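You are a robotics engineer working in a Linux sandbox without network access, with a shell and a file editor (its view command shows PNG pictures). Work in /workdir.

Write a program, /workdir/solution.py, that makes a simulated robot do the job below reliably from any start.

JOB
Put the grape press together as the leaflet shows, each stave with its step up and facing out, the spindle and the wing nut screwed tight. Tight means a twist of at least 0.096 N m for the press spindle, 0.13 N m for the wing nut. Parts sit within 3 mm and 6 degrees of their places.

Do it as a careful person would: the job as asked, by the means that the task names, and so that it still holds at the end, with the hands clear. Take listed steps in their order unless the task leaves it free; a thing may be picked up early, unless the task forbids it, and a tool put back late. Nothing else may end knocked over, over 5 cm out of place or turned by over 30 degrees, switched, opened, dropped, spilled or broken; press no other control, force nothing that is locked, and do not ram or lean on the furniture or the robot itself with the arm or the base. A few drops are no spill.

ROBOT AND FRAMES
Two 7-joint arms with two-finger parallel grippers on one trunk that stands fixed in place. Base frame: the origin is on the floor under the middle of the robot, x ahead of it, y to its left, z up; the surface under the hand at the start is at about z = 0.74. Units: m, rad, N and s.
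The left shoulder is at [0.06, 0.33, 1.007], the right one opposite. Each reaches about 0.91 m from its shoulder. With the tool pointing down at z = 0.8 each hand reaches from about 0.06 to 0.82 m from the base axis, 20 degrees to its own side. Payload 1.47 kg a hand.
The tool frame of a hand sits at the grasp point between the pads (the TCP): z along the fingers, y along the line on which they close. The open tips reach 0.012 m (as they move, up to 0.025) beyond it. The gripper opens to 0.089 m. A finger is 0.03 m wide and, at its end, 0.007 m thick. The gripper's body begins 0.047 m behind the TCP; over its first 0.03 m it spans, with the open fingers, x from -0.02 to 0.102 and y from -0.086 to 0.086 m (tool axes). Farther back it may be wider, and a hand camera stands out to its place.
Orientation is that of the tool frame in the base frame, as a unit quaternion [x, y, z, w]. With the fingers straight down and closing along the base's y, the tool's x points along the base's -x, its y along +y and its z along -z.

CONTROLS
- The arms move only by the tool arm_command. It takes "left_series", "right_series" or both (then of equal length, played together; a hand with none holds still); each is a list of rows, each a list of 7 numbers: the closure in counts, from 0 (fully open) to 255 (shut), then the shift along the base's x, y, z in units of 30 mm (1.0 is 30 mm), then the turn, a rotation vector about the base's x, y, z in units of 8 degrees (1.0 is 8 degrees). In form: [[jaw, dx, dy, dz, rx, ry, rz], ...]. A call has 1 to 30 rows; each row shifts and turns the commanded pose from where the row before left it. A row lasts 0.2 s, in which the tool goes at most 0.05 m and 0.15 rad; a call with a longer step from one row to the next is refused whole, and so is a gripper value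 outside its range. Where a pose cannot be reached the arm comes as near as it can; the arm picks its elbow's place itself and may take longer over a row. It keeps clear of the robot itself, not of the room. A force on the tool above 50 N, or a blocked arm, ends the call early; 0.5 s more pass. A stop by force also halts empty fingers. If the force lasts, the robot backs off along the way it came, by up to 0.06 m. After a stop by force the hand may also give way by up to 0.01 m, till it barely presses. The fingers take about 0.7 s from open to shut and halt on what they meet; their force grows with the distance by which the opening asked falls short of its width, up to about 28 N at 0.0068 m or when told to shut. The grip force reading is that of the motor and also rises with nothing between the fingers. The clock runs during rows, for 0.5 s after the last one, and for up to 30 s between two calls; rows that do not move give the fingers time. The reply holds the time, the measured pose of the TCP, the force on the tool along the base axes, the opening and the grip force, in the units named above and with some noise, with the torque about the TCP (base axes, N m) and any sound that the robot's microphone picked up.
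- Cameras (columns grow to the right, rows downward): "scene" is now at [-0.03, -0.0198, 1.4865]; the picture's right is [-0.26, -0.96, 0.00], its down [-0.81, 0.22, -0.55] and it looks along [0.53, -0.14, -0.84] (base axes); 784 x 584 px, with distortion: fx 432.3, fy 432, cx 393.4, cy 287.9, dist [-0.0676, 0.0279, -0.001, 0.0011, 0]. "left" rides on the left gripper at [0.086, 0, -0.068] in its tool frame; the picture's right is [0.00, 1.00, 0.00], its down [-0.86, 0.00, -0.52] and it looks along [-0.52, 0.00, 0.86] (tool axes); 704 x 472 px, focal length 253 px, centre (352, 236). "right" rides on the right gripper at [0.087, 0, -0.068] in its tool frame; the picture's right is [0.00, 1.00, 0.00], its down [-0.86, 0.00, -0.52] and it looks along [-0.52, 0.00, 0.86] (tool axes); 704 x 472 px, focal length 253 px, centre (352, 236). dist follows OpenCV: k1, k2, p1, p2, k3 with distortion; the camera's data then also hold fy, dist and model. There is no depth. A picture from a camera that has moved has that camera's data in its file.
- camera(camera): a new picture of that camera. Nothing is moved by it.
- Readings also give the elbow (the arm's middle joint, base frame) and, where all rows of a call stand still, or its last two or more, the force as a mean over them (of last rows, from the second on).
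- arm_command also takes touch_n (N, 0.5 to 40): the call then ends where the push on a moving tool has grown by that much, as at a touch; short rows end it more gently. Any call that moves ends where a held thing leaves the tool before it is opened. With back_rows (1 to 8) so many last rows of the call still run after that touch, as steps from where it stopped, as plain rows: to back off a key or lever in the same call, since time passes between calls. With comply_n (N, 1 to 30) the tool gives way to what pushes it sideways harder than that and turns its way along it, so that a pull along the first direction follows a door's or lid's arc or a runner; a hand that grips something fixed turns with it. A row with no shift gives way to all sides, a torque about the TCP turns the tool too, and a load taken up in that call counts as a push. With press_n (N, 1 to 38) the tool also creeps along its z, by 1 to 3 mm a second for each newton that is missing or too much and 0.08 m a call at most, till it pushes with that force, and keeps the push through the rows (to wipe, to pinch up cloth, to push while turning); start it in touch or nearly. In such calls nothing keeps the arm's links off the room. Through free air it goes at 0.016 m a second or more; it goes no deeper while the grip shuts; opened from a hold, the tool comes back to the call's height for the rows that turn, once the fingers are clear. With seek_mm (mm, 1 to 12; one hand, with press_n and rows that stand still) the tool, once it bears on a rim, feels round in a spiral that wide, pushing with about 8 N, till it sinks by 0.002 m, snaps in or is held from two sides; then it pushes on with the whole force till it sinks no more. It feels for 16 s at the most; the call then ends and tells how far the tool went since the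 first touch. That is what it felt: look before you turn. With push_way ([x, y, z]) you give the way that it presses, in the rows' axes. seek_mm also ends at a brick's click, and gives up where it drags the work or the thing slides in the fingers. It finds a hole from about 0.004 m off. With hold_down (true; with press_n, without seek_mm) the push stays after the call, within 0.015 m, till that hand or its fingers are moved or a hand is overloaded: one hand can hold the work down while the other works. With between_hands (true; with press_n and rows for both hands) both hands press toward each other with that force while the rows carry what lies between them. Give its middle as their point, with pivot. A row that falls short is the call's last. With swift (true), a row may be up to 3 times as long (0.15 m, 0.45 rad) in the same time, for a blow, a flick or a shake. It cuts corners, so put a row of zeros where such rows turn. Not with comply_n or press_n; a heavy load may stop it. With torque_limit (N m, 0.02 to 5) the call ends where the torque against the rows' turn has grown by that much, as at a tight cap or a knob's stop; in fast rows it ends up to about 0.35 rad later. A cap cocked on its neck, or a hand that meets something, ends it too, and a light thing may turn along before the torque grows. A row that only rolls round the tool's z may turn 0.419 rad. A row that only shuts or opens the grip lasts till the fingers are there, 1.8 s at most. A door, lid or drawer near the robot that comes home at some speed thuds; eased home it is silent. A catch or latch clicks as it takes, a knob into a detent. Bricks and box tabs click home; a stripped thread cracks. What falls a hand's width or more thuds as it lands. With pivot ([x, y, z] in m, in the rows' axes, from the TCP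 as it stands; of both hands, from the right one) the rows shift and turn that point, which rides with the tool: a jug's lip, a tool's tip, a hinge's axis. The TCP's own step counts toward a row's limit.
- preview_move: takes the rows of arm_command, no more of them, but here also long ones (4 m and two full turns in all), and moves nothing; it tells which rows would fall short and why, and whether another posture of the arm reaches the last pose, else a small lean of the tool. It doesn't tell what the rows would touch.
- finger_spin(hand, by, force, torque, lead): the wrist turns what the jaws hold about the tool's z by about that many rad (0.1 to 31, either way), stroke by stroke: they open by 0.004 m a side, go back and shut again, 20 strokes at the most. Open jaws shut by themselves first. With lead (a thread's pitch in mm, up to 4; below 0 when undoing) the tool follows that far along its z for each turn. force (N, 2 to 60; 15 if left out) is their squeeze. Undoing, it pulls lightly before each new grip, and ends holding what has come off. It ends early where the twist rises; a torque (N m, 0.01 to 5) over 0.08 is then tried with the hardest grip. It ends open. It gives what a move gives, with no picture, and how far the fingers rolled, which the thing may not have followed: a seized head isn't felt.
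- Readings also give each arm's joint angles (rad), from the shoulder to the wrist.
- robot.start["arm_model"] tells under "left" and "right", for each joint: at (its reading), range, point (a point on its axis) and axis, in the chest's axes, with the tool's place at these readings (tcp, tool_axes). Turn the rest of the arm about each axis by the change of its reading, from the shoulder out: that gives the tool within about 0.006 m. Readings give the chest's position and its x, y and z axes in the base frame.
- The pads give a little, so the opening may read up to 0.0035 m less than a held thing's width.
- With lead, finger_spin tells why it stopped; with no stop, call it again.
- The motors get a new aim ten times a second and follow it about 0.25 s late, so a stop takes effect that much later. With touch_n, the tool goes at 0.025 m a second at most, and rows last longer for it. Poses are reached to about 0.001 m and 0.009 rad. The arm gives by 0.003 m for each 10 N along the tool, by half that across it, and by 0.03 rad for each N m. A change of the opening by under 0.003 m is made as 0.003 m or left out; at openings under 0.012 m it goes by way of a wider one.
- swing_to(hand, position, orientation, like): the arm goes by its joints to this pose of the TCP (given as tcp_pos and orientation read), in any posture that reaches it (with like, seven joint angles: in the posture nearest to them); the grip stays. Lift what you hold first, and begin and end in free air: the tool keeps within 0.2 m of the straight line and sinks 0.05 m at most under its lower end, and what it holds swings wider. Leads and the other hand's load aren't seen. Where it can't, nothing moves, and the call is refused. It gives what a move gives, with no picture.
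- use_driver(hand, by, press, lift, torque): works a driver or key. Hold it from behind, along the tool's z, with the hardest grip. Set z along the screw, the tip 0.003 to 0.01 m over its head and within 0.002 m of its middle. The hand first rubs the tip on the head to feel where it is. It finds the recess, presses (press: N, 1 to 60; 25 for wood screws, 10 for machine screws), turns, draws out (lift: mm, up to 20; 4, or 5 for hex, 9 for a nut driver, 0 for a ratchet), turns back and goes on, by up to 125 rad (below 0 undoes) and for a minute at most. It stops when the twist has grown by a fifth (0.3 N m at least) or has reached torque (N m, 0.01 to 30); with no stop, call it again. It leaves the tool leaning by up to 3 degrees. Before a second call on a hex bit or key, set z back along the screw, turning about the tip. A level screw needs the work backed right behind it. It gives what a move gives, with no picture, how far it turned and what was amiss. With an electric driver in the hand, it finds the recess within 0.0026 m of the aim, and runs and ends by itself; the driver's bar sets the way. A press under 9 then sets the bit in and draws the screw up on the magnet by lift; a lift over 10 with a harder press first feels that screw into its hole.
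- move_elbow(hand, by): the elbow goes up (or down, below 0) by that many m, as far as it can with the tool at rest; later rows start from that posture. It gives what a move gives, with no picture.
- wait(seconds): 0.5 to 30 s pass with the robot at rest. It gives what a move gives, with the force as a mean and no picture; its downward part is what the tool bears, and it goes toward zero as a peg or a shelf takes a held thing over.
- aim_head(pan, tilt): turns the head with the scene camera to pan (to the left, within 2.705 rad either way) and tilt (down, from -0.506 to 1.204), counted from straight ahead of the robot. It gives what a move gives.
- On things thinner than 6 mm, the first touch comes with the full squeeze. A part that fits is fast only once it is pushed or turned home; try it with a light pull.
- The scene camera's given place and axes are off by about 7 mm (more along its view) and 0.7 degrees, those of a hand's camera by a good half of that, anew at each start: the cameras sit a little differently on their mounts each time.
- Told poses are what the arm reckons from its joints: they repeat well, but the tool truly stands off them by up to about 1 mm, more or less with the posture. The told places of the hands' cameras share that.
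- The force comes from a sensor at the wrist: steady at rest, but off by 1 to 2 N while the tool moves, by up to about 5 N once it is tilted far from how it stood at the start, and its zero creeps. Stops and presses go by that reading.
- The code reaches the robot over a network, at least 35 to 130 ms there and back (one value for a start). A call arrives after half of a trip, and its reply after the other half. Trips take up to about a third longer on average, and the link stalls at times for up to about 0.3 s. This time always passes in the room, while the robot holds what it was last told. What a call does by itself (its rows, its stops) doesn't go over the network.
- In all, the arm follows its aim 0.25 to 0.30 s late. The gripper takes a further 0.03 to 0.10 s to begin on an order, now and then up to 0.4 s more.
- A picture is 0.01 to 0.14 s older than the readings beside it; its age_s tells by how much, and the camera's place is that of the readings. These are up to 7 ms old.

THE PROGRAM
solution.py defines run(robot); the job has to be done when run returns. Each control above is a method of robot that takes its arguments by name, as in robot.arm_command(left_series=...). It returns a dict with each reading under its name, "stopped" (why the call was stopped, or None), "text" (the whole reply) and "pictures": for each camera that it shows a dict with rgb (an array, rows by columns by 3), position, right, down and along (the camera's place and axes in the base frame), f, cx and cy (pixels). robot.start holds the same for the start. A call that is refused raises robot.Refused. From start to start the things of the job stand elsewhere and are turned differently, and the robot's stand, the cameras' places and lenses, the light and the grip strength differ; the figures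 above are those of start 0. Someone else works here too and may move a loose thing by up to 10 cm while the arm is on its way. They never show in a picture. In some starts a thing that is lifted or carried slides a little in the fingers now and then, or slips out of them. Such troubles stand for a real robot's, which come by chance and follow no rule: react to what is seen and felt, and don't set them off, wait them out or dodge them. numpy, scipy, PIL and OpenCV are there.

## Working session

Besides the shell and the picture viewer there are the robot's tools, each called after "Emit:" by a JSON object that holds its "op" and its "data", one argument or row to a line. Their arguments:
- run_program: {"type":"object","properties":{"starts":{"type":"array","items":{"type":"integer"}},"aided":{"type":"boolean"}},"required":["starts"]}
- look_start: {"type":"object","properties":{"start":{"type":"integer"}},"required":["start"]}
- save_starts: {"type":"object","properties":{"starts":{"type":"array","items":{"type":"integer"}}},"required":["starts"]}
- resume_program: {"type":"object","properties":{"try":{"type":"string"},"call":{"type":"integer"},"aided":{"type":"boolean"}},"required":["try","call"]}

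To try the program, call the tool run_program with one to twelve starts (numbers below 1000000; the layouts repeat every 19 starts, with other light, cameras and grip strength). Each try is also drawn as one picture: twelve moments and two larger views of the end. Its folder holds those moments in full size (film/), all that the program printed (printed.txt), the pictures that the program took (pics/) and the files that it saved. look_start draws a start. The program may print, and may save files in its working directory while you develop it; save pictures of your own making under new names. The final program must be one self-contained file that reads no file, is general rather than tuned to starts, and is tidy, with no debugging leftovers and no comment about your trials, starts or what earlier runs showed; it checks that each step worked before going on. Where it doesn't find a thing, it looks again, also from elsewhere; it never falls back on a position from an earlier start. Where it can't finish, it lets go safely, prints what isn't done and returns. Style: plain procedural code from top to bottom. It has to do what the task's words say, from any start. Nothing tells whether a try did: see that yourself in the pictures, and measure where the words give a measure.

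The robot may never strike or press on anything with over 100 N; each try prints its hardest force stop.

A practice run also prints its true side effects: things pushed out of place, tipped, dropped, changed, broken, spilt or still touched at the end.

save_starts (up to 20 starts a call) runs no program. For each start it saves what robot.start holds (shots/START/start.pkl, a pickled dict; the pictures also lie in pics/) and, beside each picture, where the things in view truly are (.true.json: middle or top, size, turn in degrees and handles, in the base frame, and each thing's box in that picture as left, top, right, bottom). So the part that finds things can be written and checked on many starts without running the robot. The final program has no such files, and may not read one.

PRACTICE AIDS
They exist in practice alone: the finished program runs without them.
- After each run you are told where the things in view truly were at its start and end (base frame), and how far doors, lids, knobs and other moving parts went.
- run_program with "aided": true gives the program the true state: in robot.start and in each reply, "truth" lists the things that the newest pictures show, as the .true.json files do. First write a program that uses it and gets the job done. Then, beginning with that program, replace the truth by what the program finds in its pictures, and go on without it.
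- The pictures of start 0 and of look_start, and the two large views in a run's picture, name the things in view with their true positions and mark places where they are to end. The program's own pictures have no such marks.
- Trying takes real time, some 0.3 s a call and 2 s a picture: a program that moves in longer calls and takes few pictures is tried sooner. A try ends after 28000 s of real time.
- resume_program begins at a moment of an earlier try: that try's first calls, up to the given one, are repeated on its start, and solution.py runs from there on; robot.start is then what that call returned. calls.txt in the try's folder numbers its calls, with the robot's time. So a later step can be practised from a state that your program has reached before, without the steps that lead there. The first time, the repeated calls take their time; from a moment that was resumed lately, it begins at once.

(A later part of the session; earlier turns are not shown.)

```bash
cd /workdir; for s in 108 104; do echo == $s; awk '/STEP 16/,/STEP 17/' runs/025_start$s/log.txt | grep -v FIT | cut -c1-170 | head -150 | tail -95; done
```

```text
== 108
 c488 946 r screw_down/set_jaws [512.9 -90.3 909.3|164.7 t0.3] F[-0.1, 1.0, 0.2] T[-0.16, 0.0, 0.0] w16.0 
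 c489 948 r stroke/turn [512.4 -90.6 908.8|71.9 t0.3] F[-0.9, 1.3, 0.2] T[-0.17, 0.0, -0.06] w16.0 ['stopped in row 8 (right hand): the torque grew by the amount asked; t
 c490 949 r stroke/turn [512.4 -90.6 908.8|68.0 t0.3] F[-1.0, 0.9, 0.2] T[-0.17, -0.09, 0.09] w16.0 
 c491 951 r stroke/turn [512.2 -90.9 908.7|64.0 t0.3] F[-1.0, 0.9, 0.2] T[-0.16, -0.06, 0.05] w16.0 
 c492 952 r stroke/turn [512.2 -90.9 908.7|60.1 t0.3] F[-0.5, 1.7, 0.3] T[-0.16, -0.04, 0.02] w15.6 
 c493 953 r stroke/turn [512.1 -90.9 908.7|56.1 t0.3] F[-0.6, 1.4, 0.2] T[-0.15, -0.04, 0.09] w15.6 
 c494 954 r stroke/turn [512.1 -90.9 908.7|52.2 t0.3] F[-0.4, 1.1, 0.1] T[-0.15, -0.01, 0.11] w15.6 
 c495 956 r stroke/turn [512.1 -90.8 908.6|48.4 t0.2] F[-0.4, 1.0, 0.1] T[-0.15, -0.02, 0.15] w15.6 
 c496 957 r stroke/turn [512.1 -90.7 908.6|44.3 t0.3] F[-0.4, 0.8, 0.3] T[-0.13, -0.03, 0.17] w15.6 
 c497 958 r stroke/turn [512.1 -90.7 908.6|40.4 t0.2] F[-0.5, 0.9, 0.3] T[-0.12, -0.03, 0.14] w15.6 
 c498 959 r stroke/turn [512.1 -90.6 908.6|36.4 t0.2] F[-0.4, 1.4, 0.0] T[-0.17, -0.06, 0.17] w15.6 
 c499 960 r stroke/turn [512.1 -90.6 908.6|32.0 t0.2] F[-0.4, 1.2, 0.3] T[-0.16, -0.07, 0.13] w16.0 
 c500 962 r stroke/turn [512.0 -90.6 908.6|28.4 t0.2] F[-0.7, 1.1, 0.2] T[-0.16, -0.03, 0.13] w16.0 
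 c501 963 r stroke/turn [512.1 -90.5 908.6|24.1 t0.3] F[-0.9, 1.0, 0.4] T[-0.15, -0.05, 0.1] w16.0 
 c502 964 r stroke/turn [512.0 -90.5 908.6|20.2 t0.3] F[-0.8, 1.0, 0.1] T[-0.16, -0.01, 0.05] w16.0 
 c503 966 r stroke/turn [512.2 -90.4 908.6|15.9 t0.2] F[-0.6, 1.0, 0.3] T[-0.13, -0.03, 0.04] w15.6 
 c504 967 r stroke/turn [512.2 -90.4 908.6|12.0 t0.2] F[-0.4, 0.9, 0.3] T[-0.13, -0.04, 0.06] w15.6 
 c505 968 r stroke/turn [512.3 -90.4 908.6|8.1 t0.2] F[-0.2, 0.9, 0.2] T[-0.14, -0.04, 0.18] w15.6 
 c506 969 r stroke/turn [512.0 -90.4 908.6|4.2 t0.1] F[-0.7, 0.8, 0.2] T[-0.14, -0.07, 0.16] w15.6 
 c507 970 r stroke/turn [511.8 -90.4 908.6|0.0 t0.1] F[-1.0, 1.1, 0.1] T[-0.16, -0.06, 0.11] w16.0 
 c508 972 r stroke/turn [512.1 -90.4 908.6|-3.9 t0.2] F[0.3, 0.9, 0.3] T[-0.09, -0.01, 0.09] w16.0 
 c509 973 r stroke/turn [511.9 -90.4 908.6|-8.1 t0.1] F[-0.7, 1.2, 0.1] T[-0.18, -0.02, 0.08] w16.0 
 c510 974 r stroke/turn [512.0 -90.3 908.6|-12.0 t0.1] F[-0.5, 0.9, 0.2] T[-0.13, -0.02, 0.08] w16.0 
 c511 975 r stroke/turn [511.9 -90.3 908.6|-14.9 t0.0] F[-3.2, 1.0, 0.8] T[-0.14, -0.01, 0.01] w15.6 
 c512 977 r screw_down/set_jaws [512.1 -90.5 908.9|-14.9 t0.5] F[-0.5, 1.0, 0.3] T[-0.15, -0.04, -0.01] w30.4 
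 c513 980 r screw_in_spindle/screw_down [512.0 -90.6 908.6|164.9 t0.3] F[-0.6, 1.0, 0.2] T[-0.15, -0.04, -0.01] w30.4 
 c514 981 r screw_down/set_jaws [512.1 -90.3 908.5|164.9 t0.3] F[0.0, 2.4, 0.1] T[-0.13, -0.06, -0.01] w15.6 
 c515 982 r stroke/turn [512.4 -90.4 908.6|159.3 t0.3] F[1.9, 1.6, 0.2] T[-0.18, -0.1, -0.04] w15.6 ['stopped in row 2 (right hand): the torque grew by the amount asked; 
 c516 983 r stroke/turn [512.0 -90.3 908.6|156.0 t0.1] F[2.2, 1.6, 0.2] T[-0.19, -0.06, 0.18] w15.6 
 c517 984 r stroke/turn [511.9 -90.1 908.6|151.8 t0.5] F[0.0, 1.0, 0.4] T[-0.13, -0.02, 0.15] w16.0 
 c518 986 r stroke/turn [512.0 -90.2 908.6|148.0 t0.5] F[-0.3, 1.0, 0.2] T[-0.15, -0.03, 0.11] w16.0 
 c519 987 r stroke/turn [512.0 -90.2 908.6|143.6 t0.4] F[-0.3, 0.9, 0.0] T[-0.16, -0.11, 0.06] w16.0 
 c520 988 r stroke/turn [512.0 -90.1 908.6|139.8 t0.4] F[-0.3, 0.8, 0.3] T[-0.15, -0.03, 0.06] w16.0 
 c521 989 r stroke/turn [512.1 -90.2 908.6|135.6 t0.4] F[-0.4, 1.0, 0.3] T[-0.16, -0.05, 0.01] w15.6 
 c522 991 r stroke/turn [512.1 -90.2 908.6|131.8 t0.3] F[-0.7, 1.2, 0.3] T[-0.12, -0.07, 0.05] w15.6 
 c523 992 r stroke/turn [512.1 -90.1 908.6|127.8 t0.3] F[-0.8, 1.4, 0.1] T[-0.17, -0.06, 0.17] w15.6 
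 c524 993 r stroke/turn [512.0 -90.0 908.6|123.7 t0.3] F[-0.1, 1.1, 0.2] T[-0.14, -0.11, 0.14] w15.6 
 c525 994 r stroke/turn [512.0 -89.9 908.6|119.7 t0.3] F[-0.4, 1.1, 0.3] T[-0.17, -0.07, 0.13] w16.0 
 c526 996 r stroke/turn [512.1 -89.9 908.6|115.8 t0.3] F[-0.4, 0.9, 0.3] T[-0.15, -0.04, 0.09] w16.0 
 c527 997 r stroke/turn [512.2 -90.2 908.6|111.6 t0.3] F[-0.6, 0.7, 0.1] T[-0.15, -0.06, 0.06] w16.0 
 c528 998 r stroke/turn [512.1 -90.0 908.6|107.6 t0.3] F[-0.3, 1.5, 0.1] T[-0.16, -0.06, 0.05] w16.0 
 c529 999 r stroke/turn [512.2 -90.1 908.6|103.6 t0.3] F[-0.4, 1.0, 0.2] T[-0.17, -0.05, 0.02] w15.6 
 c530 1000 r stroke/turn [512.5 -89.6 908.8|99.7 t0.5] F[0.2, 1.2, 0.2] T[-0.15, -0.08, 0.13] w15.6 
 c531 1002 r stroke/turn [512.5 -89.6 908.8|96.2 t0.6] F[-0.1, 1.1, 0.3] T[-0.1, -0.06, 0.17] w15.6 
 c532 1003 r stroke/turn [512.5 -89.5 908.8|91.9 t0.3] F[-0.1, 1.7, 0.2] T[-0.11, -0.06, 0.11] w16.0 
 c533 1004 r stroke/turn [512.4 -90.0 908.9|87.6 t0.4] F[2.0, 1.7, 0.3] T[-0.14, -0.03, 0.05] w16.0 
 c534 1005 r stroke/turn [512.4 -90.0 908.9|83.8 t0.4] F[2.2, 1.4, 0.3] T[-0.11, -0.07, 0.11] w16.0 
 c535 1007 r stroke/turn [512.5 -89.9 908.9|79.7 t0.3] F[2.3, 1.5, 0.1] T[-0.06, -0.11, 0.05] w16.0 
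 c536 1008 r stroke/turn [512.5 -90.1 908.9|75.3 t0.4] F[2.8, 1.2, 0.3] T[-0.12, -0.17, 0.02] w15.6 
 c537 1009 r stroke/turn [512.5 -90.0 908.9|71.8 t0.4] F[3.0, 0.9, 0.2] T[-0.11, -0.07, 0.1] w15.6 
 c538 1010 r stroke/turn [512.7 -89.7 908.9|67.7 t0.6] F[3.3, 1.2, 0.2] T[-0.14, -0.12, 0.17] w15.6 
 c539 1012 r stroke/turn [512.6 -89.7 908.9|63.8 t0.2] F[2.7, 1.2, 0.3] T[-0.11, -0.07, 0.15] w15.6 
 c540 1013 r stroke/turn [512.5 -90.0 908.9|59.6 t0.3] F[2.5, 0.9, 0.4] T[-0.13, -0.08, 0.15] w16.0 
 c541 1014 r stroke/turn [512.4 -90.3 909.0|55.7 t0.4] F[2.7, 0.6, 0.3] T[-0.1, -0.05, 0.12] w16.0 
 c542 1015 r stroke/turn [512.2 -90.6 909.0|51.6 t0.4] F[1.6, -1.0, 0.1] T[-0.15, -0.04, 0.06] w16.0 
 c543 1017 r stroke/turn [512.3 -90.4 909.0|47.6 t0.2] F[-0.5, -1.8, 0.8] T[-0.17, -0.03, 0.04] w16.0 
 c544 1018 r stroke/turn [512.3 -90.3 909.0|43.6 t0.3] F[2.0, 0.0, 0.5] T[-0.11, -0.07, 0.03] w15.6 
 c545 1019 r stroke/turn [512.4 -90.2 909.0|39.8 t0.5] F[2.3, 0.4, 0.2] T[-0.12, -0.09, 0.16] w15.6 
 c546 1020 r stroke/turn [512.3 -90.3 909.0|36.0 t0.4] F[2.1, 0.3, 0.5] T[-0.15, -0.12, 0.18] w15.6 
 c547 1022 r stroke/turn [512.3 -90.4 908.9|31.8 t0.4] F[-0.1, 0.5, 0.4] T[-0.13, -0.04, 0.11] w16.0 
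 c548 1023 r stroke/turn [512.3 -90.3 908.9|27.8 t0.5] F[2.2, 0.6, 0.2] T[-0.13, -0.07, 0.12] w16.0 
 c549 1024 r stroke/turn [512.0 -90.4 908.9|23.9 t0.3] F[1.9, 0.3, 0.2] T[-0.18, -0.11, 0.08] w16.0 
 c550 1025 r stroke/turn [512.0 -90.4 908.7|19.9 t0.4] F[-0.8, 0.1, 0.5] T[-0.15, -0.02, 0.07] w16.0 
 c551 1026 r stroke/turn [512.2 -90.4 908.7|15.7 t0.5] F[-0.3, 0.7, 0.2] T[-0.23, -0.04, 0.0] w15.6 
 c552 1028 r stroke/turn [512.5 -90.3 908.7|11.6 t0.6] F[0.8, 1.1, 0.3] T[-0.14, -0.01, 0.08] w15.6 
 c553 1029 r stroke/turn [512.3 -90.3 908.7|8.0 t0.4] F[-0.7, 0.6, 0.3] T[-0.17, -0.01, 0.16] w15.6 
 c554 1030 r stroke/turn [512.3 -90.3 908.7|3.9 t0.4] F[0.0, 1.0, 0.1] T[-0.13, -0.07, 0.15] w15.6 
 c555 1031 r stroke/turn [512.1 -90.2 908.7|-0.3 t0.5] F[-0.7, 0.8, 0.4] T[-0.15, -0.03, 0.12] w16.0 
 c556 1033 r stroke/turn [512.0 -90.2 908.7|-4.1 t0.5] F[-0.8, 1.1, 0.3] T[-0.14, -0.02, 0.1] w16.0 
 c557 1034 r stroke/turn [511.8 -90.1 908.7|-8.5 t0.5] F[-0.5, 1.2, 0.1] T[-0.12, 0.01, 0.06] w16.0 
 c558 1035 r stroke/turn [511.6 -90.0 908.7|-12.3 t0.5] F[-0.4, 1.1, 0.3] T[-0.11, -0.01, 0.07] w16.0 
 c559 1036 r stroke/turn [511.3 -90.2 908.8|-14.6 t0.3] F[-1.3, 1.0, 0.3] T[-0.12, -0.02, 0.03] w15.6 
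 c560 1038 r screw_down/set_jaws [512.2 -90.3 908.6|-15.1 t0.5] F[-0.2, 0.8, 0.3] T[-0.12, -0.01, -0.01] w30.4 
 c561 1040 r screw_in_spindle/screw_down [511.7 -89.5 908.8|165.3 t0.3] F[-0.4, 0.8, 0.1] T[-0.12, -0.02, 0.0] w30.4 
 c562 1042 r screw_down/set_jaws [511.5 -90.0 908.7|165.2 t0.3] F[-0.4, 1.1, 0.2] T[-0.17, -0.02, -0.03] w15.6 
 c563 1043 r stroke/turn [511.6 -89.9 908.7|159.9 t0.2] F[0.0, 0.9, 0.3] T[-0.13, -0.05, -0.02] w15.6 ['stopped in row 2 (right hand): the torque grew by the amount asked
 c564 1044 r stroke/turn [511.5 -89.8 908.7|156.0 t0.2] F[-0.5, 0.9, 0.4] T[-0.14, -0.05, 0.21] w15.6 
 c565 1046 r stroke/turn [511.4 -89.7 908.7|152.0 t0.2] F[-0.4, 0.8, 0.3] T[-0.13, -0.02, 0.14] w16.0 
 c566 1047 r stroke/turn [511.6 -89.7 908.7|148.0 t0.1] F[-0.3, 0.9, 0.2] T[-0.16, -0.02, 0.1] w16.0 
 c567 1048 r stroke/turn [511.5 -89.7 908.7|143.9 t0.0] F[2.3, 1.2, 0.1] T[-0.17, -0.07, 0.08] w16.0 
 c568 1049 r stroke/turn [511.3 -89.4 908.7|139.8 t0.0] F[-0.2, 1.7, 0.2] T[-0.16, 0.0, 0.07] w16.0 
 c569 1050 r stroke/turn [511.6 -89.5 908.7|135.6 t0.5] F[0.1, 1.4, 0.0] T[-0.14, -0.04, 0.0] w15.6 
 c570 1052 r stroke/turn [511.5 -89.2 908.7|131.8 t0.5] F[-0.5, 1.5, 0.3] T[-0.13, -0.01, 0.07] w15.6 
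 c571 1053 r stroke/turn [511.3 -89.0 908.7|128.2 t0.5] F[0.7, 3.4, 0.3] T[-0.07, -0.01, 0.16] w15.6 
 c572 1054 r stroke/turn [511.4 -89.0 908.5|123.9 t0.3] F[0.8, 3.8, 0.0] T[-0.11, -0.04, 0.15] w15.6 
 c573 1056 r stroke/turn [511.7 -89.3 908.5|120.0 t0.1] F[0.5, 4.1, 0.3] T[-0.05, -0.05, 0.12] w16.0 
 c574 1057 r stroke/turn [512.1 -89.5 908.6|115.6 t0.1] F[1.4, 3.0, 0.2] T[-0.06, -0.11, 0.11] w16.0 
 c575 1058 r stroke/turn [512.1 -89.6 908.6|111.8 t0.1] F[1.7, 2.4, 0.4] T[-0.14, -0.09, 0.09] w16.0 
 c576 1059 r stroke/turn [512.1 -89.5 908.6|108.0 t0.3] F[2.4, 2.3, 0.1] T[-0.15, -0.06, 0.05] w16.0 
 c577 1060 r stroke/turn [512.1 -89.5 908.7|103.6 t0.3] F[3.3, 3.5, 0.3] T[-0.14, -0.11, 0.04] w15.6 
 c578 1062 r stroke/turn [512.2 -89.1 908.7|99.7 t0.3] F[2.7, 2.5, 0.1] T[-0.13, -0.14, 0.14] w15.6 
 c579 1063 r stroke/turn [512.2 -89.1 908.7|96.0 t0.0] F[3.5, 4.0, 0.4] T[-0.13, -0.08, 0.18] w15.6 
 c580 1064 r stroke/turn [512.3 -89.3 908.8|92.1 t0.4] F[3.0, 3.7, 0.2] T[-0.1, -0.09, 0.15] w16.0 
 c581 1065 r stroke/turn [512.3 -89.6 908.7|87.7 t0.3] F[2.2, 2.5, 0.3] T[-0.16, -0.07, 0.11] w16.0 
 c582 1067 r stroke/turn [512.4 -89.6 908.7|83.7 t0.1] F[3.0, 2.2, 0.2] T[-0.2, -0.06, 0.08] w16.0 
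== 104
 c531 1023 r screw_down/set_jaws [461.6 -40.5 909.3|164.0 t0.1] F[0.2, -0.2, 0.6] T[0.06, 0.03, 0.01] w15.6 
 c532 1025 r stroke/turn [462.2 -39.9 908.9|71.6 t0.0] F[0.2, -0.4, 0.6] T[0.08, 0.05, -0.1] w15.6 ['stopped in row 7 (right hand): the torque grew by the amount asked; t
 c533 1026 r stroke/turn [462.2 -39.9 908.8|68.0 t0.0] F[0.3, -0.5, 0.6] T[0.06, 0.04, 0.12] w15.6 
 c534 1027 r stroke/turn [462.2 -39.9 908.8|63.9 t0.0] F[0.2, -0.4, 0.6] T[0.06, 0.03, 0.12] w15.6 
 c535 1028 r stroke/turn [462.3 -39.9 908.8|60.0 t0.0] F[0.2, -0.5, 0.5] T[0.07, 0.04, 0.15] w15.6 
 c536 1030 r stroke/turn [462.3 -39.9 908.8|56.1 t0.0] F[0.4, -0.5, 0.6] T[0.06, 0.03, 0.16] w15.6 
 c537 1031 r stroke/turn [462.4 -39.7 908.8|52.3 t0.0] F[0.5, -0.5, 0.7] T[0.05, 0.04, 0.2] w15.6 
 c538 1032 r stroke/turn [462.7 -39.5 908.8|48.1 t0.0] F[1.4, 0.0, 0.5] T[0.08, 0.05, 0.17] w15.9 
 c539 1033 r stroke/turn [462.4 -39.8 908.8|44.0 t0.1] F[0.6, -0.8, 0.8] T[0.05, 0.04, 0.14] w15.9 
 c540 1035 r stroke/turn [462.8 -39.7 908.6|40.1 t0.1] F[1.4, 0.2, 0.5] T[0.09, 0.02, 0.1] w15.9 
 c541 1036 r stroke/turn [462.4 -40.1 908.6|36.0 t0.2] F[1.0, -0.5, 0.7] T[0.09, 0.04, 0.04] w15.9 
 c542 1037 r stroke/turn [462.7 -39.9 908.6|32.0 t0.3] F[1.2, -0.2, 0.7] T[0.1, 0.04, 0.04] w15.6 
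 c543 1038 r stroke/turn [462.4 -40.2 908.6|27.9 t0.2] F[0.8, -0.5, 0.7] T[0.07, 0.09, 0.01] w15.6 
 c544 1039 r stroke/turn [462.3 -40.2 908.6|24.1 t0.2] F[0.6, -0.8, 0.8] T[0.07, 0.05, 0.17] w15.6 
 c545 1041 r stroke/turn [462.2 -40.3 908.8|20.1 t0.1] F[0.4, -0.9, 0.8] T[0.08, 0.04, 0.21] w15.6 
 c546 1042 r stroke/turn [462.2 -40.3 908.7|16.2 t0.1] F[0.6, -0.7, 0.5] T[0.06, 0.05, 0.17] w15.9 
 c547 1043 r stroke/turn [462.2 -40.3 908.7|11.9 t0.1] F[0.4, -0.6, 0.6] T[0.06, 0.04, 0.14] w15.9 
 c548 1044 r stroke/turn [462.3 -40.3 908.7|7.9 t0.1] F[0.5, -0.4, 0.5] T[0.06, 0.06, 0.08] w15.9 
 c549 1045 r stroke/turn [462.3 -40.3 908.7|3.8 t0.1] F[0.2, -0.5, 0.7] T[0.07, 0.06, 0.05] w15.9 
 c550 1047 r stroke/turn [462.2 -40.4 908.7|-0.3 t0.1] F[0.2, -0.3, 0.7] T[0.06, 0.06, 0.01] w15.6 
 c551 1048 r stroke/turn [462.2 -40.4 908.7|-3.9 t0.1] F[0.2, -0.5, 0.6] T[0.05, 0.05, 0.14] w15.6 
 c552 1049 r stroke/turn [462.0 -40.3 908.7|-8.0 t0.1] F[0.0, -0.7, 0.8] T[0.06, 0.07, 0.19] w15.6 
 c553 1050 r stroke/turn [462.3 -40.4 908.7|-11.8 t0.1] F[0.4, -1.0, 0.6] T[0.07, 0.03, 0.18] w15.9 
 c554 1051 r stroke/turn [462.0 -40.3 908.7|-15.1 t0.1] F[-0.5, -0.7, 0.7] T[0.06, 0.04, 0.15] w15.9 
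 c555 1053 r screw_down/set_jaws [461.9 -40.3 908.7|-15.1 t0.1] F[0.3, -0.4, 0.7] T[0.05, 0.05, 0.01] w30.0 
 c556 1055 r screw_in_spindle/screw_down [462.2 -40.3 908.8|164.7 t0.3] F[0.2, -0.4, 0.6] T[0.05, 0.04, 0.01] w30.0 
 c557 1057 r screw_down/set_jaws [462.2 -40.4 908.8|164.7 t0.3] F[0.1, -0.7, 0.5] T[0.05, 0.03, 0.02] w15.9 
 c558 1058 r stroke/turn [462.1 -40.4 908.8|163.6 t0.2] F[0.2, -0.1, 0.6] T[0.03, 0.06, -0.07] w15.9 ['stopped in row 2 (right hand): the torque grew by the amount asked;
 c559 1059 r stroke/turn [461.7 -40.2 908.8|160.0 t0.2] F[-0.4, -0.3, 0.6] T[0.02, 0.04, 0.12] w15.9 
 c560 1060 r stroke/turn [461.3 -39.9 908.5|155.9 t0.1] F[-1.0, 0.0, 0.7] T[0.04, 0.04, 0.08] w15.9 
 c561 1061 r stroke/turn [461.8 -40.1 908.5|152.1 t0.2] F[-2.4, -0.7, 1.2] T[0.04, 0.06, 0.03] w15.6 
 c562 1063 r stroke/turn [462.4 -40.7 908.7|147.8 t0.3] F[0.3, -0.8, 0.6] T[0.08, 0.04, 0.02] w15.6 
 c563 1064 r stroke/turn [462.3 -40.6 908.7|144.4 t0.2] F[0.1, -0.5, 0.6] T[0.04, 0.04, 0.19] w15.6 
 c564 1065 r stroke/turn [462.5 -40.8 908.7|140.1 t0.3] F[0.7, -1.0, 0.6] T[0.08, 0.03, 0.17] w15.6 
 c565 1066 r stroke/turn [462.1 -40.5 908.7|136.3 t0.2] F[-0.1, -0.1, 0.7] T[0.03, 0.05, 0.16] w15.9 
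 c566 1067 r stroke/turn [462.4 -40.8 908.7|132.1 t0.3] F[0.3, -0.8, 0.7] T[0.06, 0.02, 0.15] w15.9 
 c567 1069 r stroke/turn [462.1 -40.5 908.7|127.9 t0.2] F[-0.4, 0.2, 0.6] T[0.07, 0.05, 0.09] w15.9 
 c568 1070 r stroke/turn [462.4 -40.8 908.7|124.1 t0.2] F[0.9, -1.1, 0.4] T[0.05, 0.08, 0.05] w15.9 
 c569 1071 r stroke/turn [462.1 -40.4 908.7|119.7 t0.2] F[-0.4, 0.2, 0.6] T[0.07, 0.03, 0.01] w15.6 
 c570 1072 r stroke/turn [462.1 -40.7 908.7|116.1 t0.3] F[0.3, -0.6, 0.5] T[0.01, 0.12, 0.08] w15.6 
 c571 1073 r stroke/turn [462.1 -40.5 908.7|112.2 t0.1] F[0.1, -0.3, 0.8] T[0.03, 0.05, 0.19] w15.6 
 c572 1075 r stroke/turn [461.9 -40.0 908.7|108.1 t0.1] F[0.4, -0.2, 0.6] T[0.05, 0.04, 0.15] w15.9 
 c573 1076 r stroke/turn [461.8 -39.7 908.7|104.1 t0.1] F[1.4, 2.1, 0.7] T[0.07, 0.08, 0.17] w15.9 
 c574 1077 r stroke/turn [461.9 -40.2 908.7|100.2 t0.2] F[1.4, 1.8, 0.5] T[0.09, 0.06, 0.11] w15.9 
 c575 1078 r stroke/turn [461.9 -39.9 908.7|96.2 t0.3] F[0.5, 0.8, 0.7] T[0.07, 0.05, 0.07] w15.9 
 c576 1079 r stroke/turn [462.0 -40.5 908.7|91.9 t0.3] F[0.2, -0.2, 0.8] T[0.05, 0.07, 0.04] w15.6 
 c577 1081 r stroke/turn [462.0 -40.2 908.7|88.1 t0.3] F[0.1, -0.2, 0.8] T[0.05, 0.02, 0.03] w15.6 
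 c578 1082 r stroke/turn [462.1 -40.2 908.7|84.1 t0.3] F[0.3, -0.5, 0.5] T[0.07, 0.05, 0.18] w15.6 
 c579 1083 r stroke/turn [462.1 -39.9 908.7|80.4 t0.3] F[0.7, 0.2, 0.6] T[0.05, 0.08, 0.2] w15.6 
 c580 1084 r stroke/turn [462.1 -40.5 908.7|76.4 t0.3] F[0.0, -0.2, 0.4] T[0.08, 0.05, 0.12] w15.9 
 c581 1085 r stroke/turn [462.2 -39.9 908.7|72.2 t0.2] F[1.1, 1.7, 0.5] T[0.16, 0.06, 0.09] w15.9 
 c582 1087 r stroke/turn [462.1 -40.5 908.7|68.0 t0.1] F[0.1, -0.4, 0.8] T[0.08, 0.07, 0.07] w15.9 
 c583 1088 r stroke/turn [462.2 -40.1 908.7|63.9 t0.3] F[0.9, 0.5, 0.7] T[0.09, 0.03, 0.06] w15.9 
 c584 1089 r stroke/turn [462.0 -40.5 908.7|59.7 t0.2] F[-0.1, -0.5, 0.6] T[0.08, 0.06, 0.0] w15.6 
 c585 1090 r stroke/turn [462.0 -40.5 908.7|56.1 t0.1] F[0.2, -0.5, 0.6] T[0.05, 0.07, 0.14] w15.6 
 c586 1091 r stroke/turn [462.1 -40.4 908.7|52.3 t0.1] F[0.4, -0.3, 0.5] T[0.09, 0.03, 0.18] w15.6 
 c587 1093 r stroke/turn [462.1 -40.5 908.8|48.0 t0.1] F[-0.2, -0.6, 0.6] T[0.02, 0.04, 0.15] w15.9 
 c588 1094 r stroke/turn [462.3 -40.2 908.8|44.2 t0.3] F[1.1, 0.1, 0.5] T[0.08, 0.01, 0.13] w15.9 
 c589 1095 r stroke/turn [462.1 -40.4 908.8|40.2 t0.1] F[-0.1, -1.0, 0.6] T[0.03, 0.07, 0.12] w15.9 
 c590 1096 r stroke/turn [462.4 -40.2 908.8|36.3 t0.3] F[1.2, -0.1, 0.5] T[0.09, 0.01, 0.08] w15.9 
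 c591 1097 r stroke/turn [462.1 -40.4 908.8|32.0 t0.1] F[-0.6, -0.9, 0.7] T[0.04, 0.07, 0.04] w15.6 
 c592 1099 r stroke/turn [462.4 -40.2 908.8|27.8 t0.1] F[0.8, 0.0, 0.6] T[0.09, 0.04, 0.01] w15.6 
 c593 1100 r stroke/turn [462.3 -40.3 908.8|24.2 t0.1] F[0.3, -0.4, 0.7] T[0.05, 0.07, 0.18] w15.6 
 c594 1101 r stroke/turn [462.3 -40.3 908.7|20.1 t0.1] F[0.2, -0.4, 0.4] T[0.04, 0.03, 0.18] w15.6 
 c595 1102 r stroke/turn [462.3 -40.3 908.7|16.2 t0.1] F[0.4, -0.5, 0.5] T[0.04, 0.04, 0.18] w15.9 
 c596 1103 r stroke/turn [462.3 -40.3 908.7|12.1 t0.1] F[0.4, -0.5, 0.7] T[0.03, 0.03, 0.15] w15.9 
 c597 1105 r stroke/turn [462.4 -40.3 908.7|8.1 t0.1] F[0.5, -0.5, 0.5] T[0.04, 0.03, 0.08] w15.9 
 c598 1106 r stroke/turn [462.4 -40.3 908.7|4.1 t0.1] F[0.4, -0.6, 0.4] T[0.08, 0.04, 0.05] w15.9 
 c599 1107 r stroke/turn [462.5 -40.4 908.7|-0.2 t0.2] F[0.4, -0.3, 0.5] T[0.05, 0.03, 0.01] w15.6 
 c600 1108 r stroke/turn [462.4 -40.4 908.7|-3.8 t0.2] F[0.1, -0.3, 0.6] T[0.04, 0.02, 0.14] w15.6 
 c601 1109 r stroke/turn [462.5 -40.4 908.7|-7.7 t0.2] F[0.2, -0.5, 0.7] T[0.06, 0.0, 0.18] w15.6 
 c602 1111 r stroke/turn [462.3 -40.4 908.7|-12.0 t0.1] F[-0.1, -0.5, 0.6] T[0.04, 0.07, 0.15] w15.9 
 c603 1112 r stroke/turn [462.6 -40.5 908.7|-14.9 t0.2] F[0.9, -0.7, 0.5] T[0.06, 0.01, 0.16] w15.9 
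 c604 1113 r screw_down/set_jaws [462.6 -40.4 908.7|-15.4 t0.2] F[0.3, -0.4, 0.7] T[0.05, 0.05, 0.0] w30.0 
 c605 1116 r screw_in_spindle/screw_down [462.6 -40.8 908.8|164.8 t0.3] F[0.2, -0.4, 0.5] T[0.04, 0.05, 0.01] w30.0 
 c606 1117 r screw_down/set_jaws [462.6 -40.6 908.9|164.8 t0.3] F[0.5, 0.5, 0.7] T[0.05, 0.03, 0.03] w15.9 
 c607 1118 r stroke/turn [462.4 -40.5 908.9|163.9 t0.2] F[-0.1, 0.2, 0.7] T[0.04, 0.05, -0.07] w15.9 ['stopped in row 2 (right hand): the torque grew by the amount asked;
 c608 1119 r stroke/turn [462.0 -40.3 908.9|160.5 t0.3] F[-1.0, -0.1, 0.7] T[0.04, 0.03, 0.12] w15.9 
 c609 1121 r stroke/turn [462.6 -40.5 908.9|156.2 t0.4] F[0.1, -0.9, 0.6] T[0.09, 0.03, 0.08] w15.9 
 c610 1122 r stroke/turn [462.1 -40.3 908.9|152.1 t0.4] F[-1.1, -0.2, 0.6] T[0.04, 0.03, 0.05] w15.6 
 c611 1123 r stroke/turn [462.5 -40.5 908.9|148.2 t0.4] F[0.3, -0.5, 0.6] T[0.05, 0.02, 0.03] w15.6 
 c612 1124 r stroke/turn [462.4 -40.5 908.9|144.4 t0.3] F[0.1, -0.5, 0.5] T[0.03, 0.04, 0.17] w15.6 
 c613 1125 r stroke/turn [462.6 -40.7 908.9|140.3 t0.4] F[0.2, -0.7, 0.7] T[0.05, 0.0, 0.21] w15.6 
 c614 1127 r stroke/turn [462.3 -40.4 908.9|136.5 t0.4] F[-0.6, 0.1, 0.8] T[0.04, 0.04, 0.15] w15.9 
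 c615 1128 r stroke/turn [462.6 -40.8 908.9|132.4 t0.4] F[0.1, -0.5, 0.7] T[0.02, 0.03, 0.13] w15.9 
 c616 1129 r stroke/turn [462.8 -41.2 908.7|128.4 t0.3] F[0.9, -1.5, 0.5] T[0.04, 0.04, 0.09] w15.9 
 c617 1130 r stroke/turn [462.4 -40.7 908.7|124.2 t0.3] F[0.3, -1.0, 0.7] T[0.04, 0.03, 0.08] w15.9 
 c618 1131 r stroke/turn [462.6 -41.2 908.7|120.1 t0.2] F[0.8, -1.6, 0.6] T[0.03, 0.04, 0.0] w15.6 
 c619 1133 r stroke/turn [462.4 -40.8 908.7|116.4 t0.3] F[0.3, -1.3, 0.4] T[0.03, 0.03, 0.07] w15.6 
 c620 1134 r stroke/turn [462.2 -40.4 908.9|112.7 t0.2] F[-0.2, 0.2, 0.6] T[0.07, 0.0, 0.17] w15.6 
 c621 1135 r stroke/turn [462.3 -40.7 908.9|108.6 t0.2] F[0.3, -1.3, 0.7] T[0.07, 0.03, 0.16] w15.6 
 c622 1136 r stroke/turn [462.1 -40.3 908.9|104.1 t0.1] F[0.2, 0.2, 0.5] T[0.07, 0.03, 0.14] w15.9 
 c623 1137 r stroke/turn [462.2 -40.7 908.9|100.3 t0.1] F[0.2, -1.6, 0.8] T[0.06, 0.03, 0.09] w15.9 
 c624 1139 r stroke/turn [462.1 -40.3 908.9|96.3 t0.1] F[0.3, 0.2, 0.7] T[0.07, 0.01, 0.1] w15.9 
 c625 1140 r stroke/turn [462.1 -40.7 908.9|92.1 t0.1] F[-0.2, -1.6, 0.9] T[0.05, 0.02, 0.04] w15.6 
```

```bash
cd /workdir; grep -n -B8 -A3 REFUSED runs/025_start102/log.txt | cut -c1-330 | head -40; cat dev/t25.py; grep -l REFUSED runs/*/log.txt; cat dev/x_drop1.py | head -30
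```

```text
263-   FIT v236 sight/refit stave rack [692.3 223.4 740.6|169.8 t0.0] q0.91 moved [-0.3 -0.1 0.1|-0.0 t0.0]
264-   FIT v236 stands_at/refit stave [667.2 253.2 746.1|170.1 t0.0] q0.85 moved [0.0 0.2 0.1|0.4 t0.0]
265- c237 441 l stave_from_rack/grasp [666.8 249.5 875.6|-100.2 t8.1] F[1.0, 1.0, 1.6] T[-0.17, 0.13, 0.02] w26.1 
266- c238 443 l stave_from_rack/grasp [666.3 249.8 845.3|-100.2 t8.1] F[0.2, 0.3, 2.0] T[-0.07, 0.01, 0.01] w26.1 
267- c239 445 l stave_from_rack/grasp [666.9 249.8 835.9|-100.2 t8.1] F[1.0, 0.4, 1.3] T[-0.08, 0.12, 0.03] w26.1 
268- c240 446 l grasp/set_jaws [666.9 249.8 836.0|-100.2 t8.1] F[0.9, 0.4, 1.7] T[-0.09, 0.09, 0.02] w11.9 
269- c241 448 l grasp/rise [666.1 249.8 875.6|-100.2 t8.1] F[0.7, 0.4, 1.1] T[-0.09, 0.08, 0.02] w11.9 
270- c242 450 l stand_stave/travel [666.7 249.9 1010.1|-100.2 t8.1] F[0.4, 0.4, 1.7] T[-0.1, 0.03, 0.01] w11.9 
271:REFUSED swing_to it found no way there; nothing moved
272-TROUBLE c242 the left arm can't get to [ 0.6 -0.1  1. ]
273- c243 451 l travel/swing [666.7 250.0 1009.8|-100.2 t8.1] F[0.5, 0.3, 1.2] T[-0.08, 0.04, 0.01] w11.9 
274- c244 454 l free_hand/travel [667.0 250.1 886.7|-100.2 t8.1] F[0.8, 0.6, 1.1] T[-0.12, 0.09, 0.02] w11.9 
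--
287-   FIT v255 sight/refit stave rack [692.1 223.4 740.8|169.8 t0.0] q0.91 moved [0.3 0.0 0.4|0.0 t0.0]
288-   FIT v255 stands_at/refit stave [667.1 253.3 746.3|170.0 t0.0] q0.88 moved [-0.1 0.1 0.1|0.2 t0.0]
289- c256 476 l stave_from_rack/grasp [666.4 250.0 876.2|-100.2 t8.1] F[0.8, 0.1, 1.4] T[-0.04, 0.09, 0.02] w26.1 
290- c257 478 l stave_from_rack/grasp [666.1 249.9 845.6|-100.2 t8.1] F[0.9, 0.6, 1.6] T[-0.11, 0.12, 0.02] w26.1 
291- c258 480 l stave_from_rack/grasp [666.4 249.9 835.9|-100.2 t8.1] F[0.8, 0.1, 1.4] T[-0.04, 0.1, 0.03] w26.1 
292- c259 482 l grasp/set_jaws [666.4 249.9 836.0|-100.2 t8.1] F[0.9, 0.1, 1.3] T[-0.03, 0.11, 0.03] w11.9 
293- c260 484 l grasp/rise [666.0 250.2 876.3|-100.2 t8.1] F[0.6, 0.0, 1.3] T[-0.04, 0.08, 0.01] w11.9 
294- c261 486 l stand_stave/travel [666.4 250.4 1009.4|-100.2 t8.1] F[0.8, 0.4, 1.0] T[-0.09, 0.09, 0.01] w11.9 
295:REFUSED swing_to it found no way there; nothing moved
296-TROUBLE c261 the left arm can't get to [ 0.6 -0.1  1. ]
297- c262 487 l travel/swing [666.3 250.4 1009.2|-100.2 t8.1] F[0.9, 0.4, 1.1] T[-0.08, 0.11, 0.02] w11.9 
298- c263 489 l free_hand/travel [666.1 250.0 887.0|-100.2 t8.1] F[1.1, 0.7, 0.9] T[-0.13, 0.14, 0.02] w11.9 
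--
311-   FIT v274 sight/refit stave rack [692.2 223.6 740.6|169.8 t0.0] q0.91 moved [-0.1 -0.2 0.2|0.0 t0.0]
312-   FIT v274 stands_at/refit stave [667.3 253.7 746.0|170.9 t0.0] q0.85 moved [-0.1 -0.2 -0.0|1.1 t0.0]
313- c275 511 l stave_from_rack/grasp [666.5 250.5 875.8|-100.2 t8.1] F[0.5, 0.9, 1.1] T[-0.15, 0.05, 0.01] w26.1 
314- c276 513 l stave_from_rack/grasp [666.3 250.6 845.7|-100.2 t8.1] F[0.6, 0.8, 1.3] T[-0.14, 0.07, 0.01] w26.1 
315- c277 515 l stave_from_rack/grasp [666.4 250.5 835.5|-100.2 t8.1] F[0.6, 0.4, 1.6] T[-0.09, 0.07, 0.02] w26.1 
316- c278 517 l grasp/set_jaws [666.4 250.5 835.6|-100.2 t8.1] F[0.5, 0.5, 1.6] T[-0.09, 0.07, 0.01] w11.9 
317- c279 519 l grasp/rise [666.5 250.5 875.6|-100.2 t8.1] F[0.8, 0.7, 1.0] T[-0.12, 0.09, 0.02] w11.9 
318- c280 521 l stand_stave/travel [666.1 250.6 1009.6|-100.2 t8.1] F[0.9, 0.2, 0.9] T[-0.05, 0.11, 0.02] w11.9 
319:REFUSED swing_to it found no way there; nothing moved
320-TROUBLE c280 the left arm can't get to [ 0.6 -0.1  1. ]
321- c281 522 l travel/swing [666.1 250.6 1009.2|-100.2 t8.1] F[0.9, 0.2, 0.9] T[-0.05, 0.11, 0.03] w11.9 
322- c282 525 l free_hand/travel [666.2 250.0 886.6|-100.2 t8.1] F[0.2, 0.3, 1.4] T[-0.07, 0.0, 0.01] w11.9 
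--
335-   FIT v293 sight/refit stave rack [692.2 223.6 740.6|169.8 t0.0] q0.92 moved [0.0 -0.0 0.1|-0.0 t0.0]
exec(open('/workdir/dev/t.py').read())
r='025_start102'; D=pickle.load(open(f'/workdir/runs/{r}/dev.pkl','rb')); print(at(r,240))
rack=[t for t in state['loose'] if 'rack' in t['part']['name']][0]
W=stave_ways([(s,rack['pose']@SLOTS[s]) for s in state['slots']],0)
def info(h,p):
    t=wrist_turn(h,p); w=carry(p,-0.076*heading(t)-[0,0,0.247]); return p[:3,3].round(3),'yaw %.0f tilt %.0f turn %.0f dist %.3f'%(yaw_of(p),tilt_of(p),t,np.linalg.norm(w-state[h]['shoulder'])),posture(h,p)
for h,s,g in W[:3]:
    print(h,s,tilt_of(g)); state[h]['load']=dict(part=STAVE,held=inverse(g))
    print('  from',*info(h,aloft(h,rack['pose']@SLOTS[s]@g)))
    G=shifted(goal_for(h,pocket(0)@pose_of((0.005,0,0.022))),z=0.032)
    print('  goal',*info(h,goal_for(h,pocket(0))));print('  look',*info(h,eased(h,G))); print('  aloft',*info(h,aloft(h,eased(h,G))))
print(state['left']['model']['range'])
runs/025_start102/log.txt

def toss(hand, goal, frac):
    start = state[hand]['aim']
    move(hand, aloft(hand, start))
    d = (goal - state[hand]['aim'])[:3, 3] * [1, 1, 0] * frac
    n = max(4, int(np.linalg.norm(d) / 0.04) + 1)
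    series = [[255 if i < n - 2 else 120 if state[hand]['load']['part']['width'] < 0.03 else 0, *(d / n / 0.03).tolist(), 0, 0, 0] for i in range(n + 1)] + [[0] * 7] * 3
    state[hand]['load'] = None
    call('arm_command', **{hand + '_series': series})
    state[hand].update(aim=tool(hand), jaw=0)
    play(hand, [np.zeros(6)] * 5)

def overview():
    for hand, x, y in OUTLOOKS[:5]:
        place = state["press"][:3, 3] + [x, y, 0.31]
        ahead = max(0, 0.37 - place[0])
        travel(hand, aim(place + [ahead, 0, 0], 0, 25 - 140 * ahead))
        look(hand)

def experiment():
    P = state['press']
    for part, goal, frac in ((NUT, shifted(P, -0.18, 0.1), 0.5), (BLOCK, shifted(P, -0.18, 0.0), 0.25), (BLOCK, shifted(P, 0.16, 0.2), 0.4), (PLATE, shifted(P, -0.18, 0), 0.3),
                             (DISC, P, 0.85), (POCKET_HOOP, P, 0.4), (TOP_HOOP, P, 0.5)):
        hand, thing = fetch(part, seats_at(0.06))
        forget(thing); toss(hand, goal, frac)
    hand, stand = fetch(STAND, seats_at(0.06), SPINDLE, pose_of((0, 0, 0.007)), 0.04)
    toss(hand, shifted(P, 0.16, -0.1), 0.4)
    for k in range(2):
        rack = find(state['rack'])
        hand, slot, grip = stave_ways([(slot, rack["pose"] @ SLOTS[slot]) for slot in state["slots"]], 0)[0]
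```

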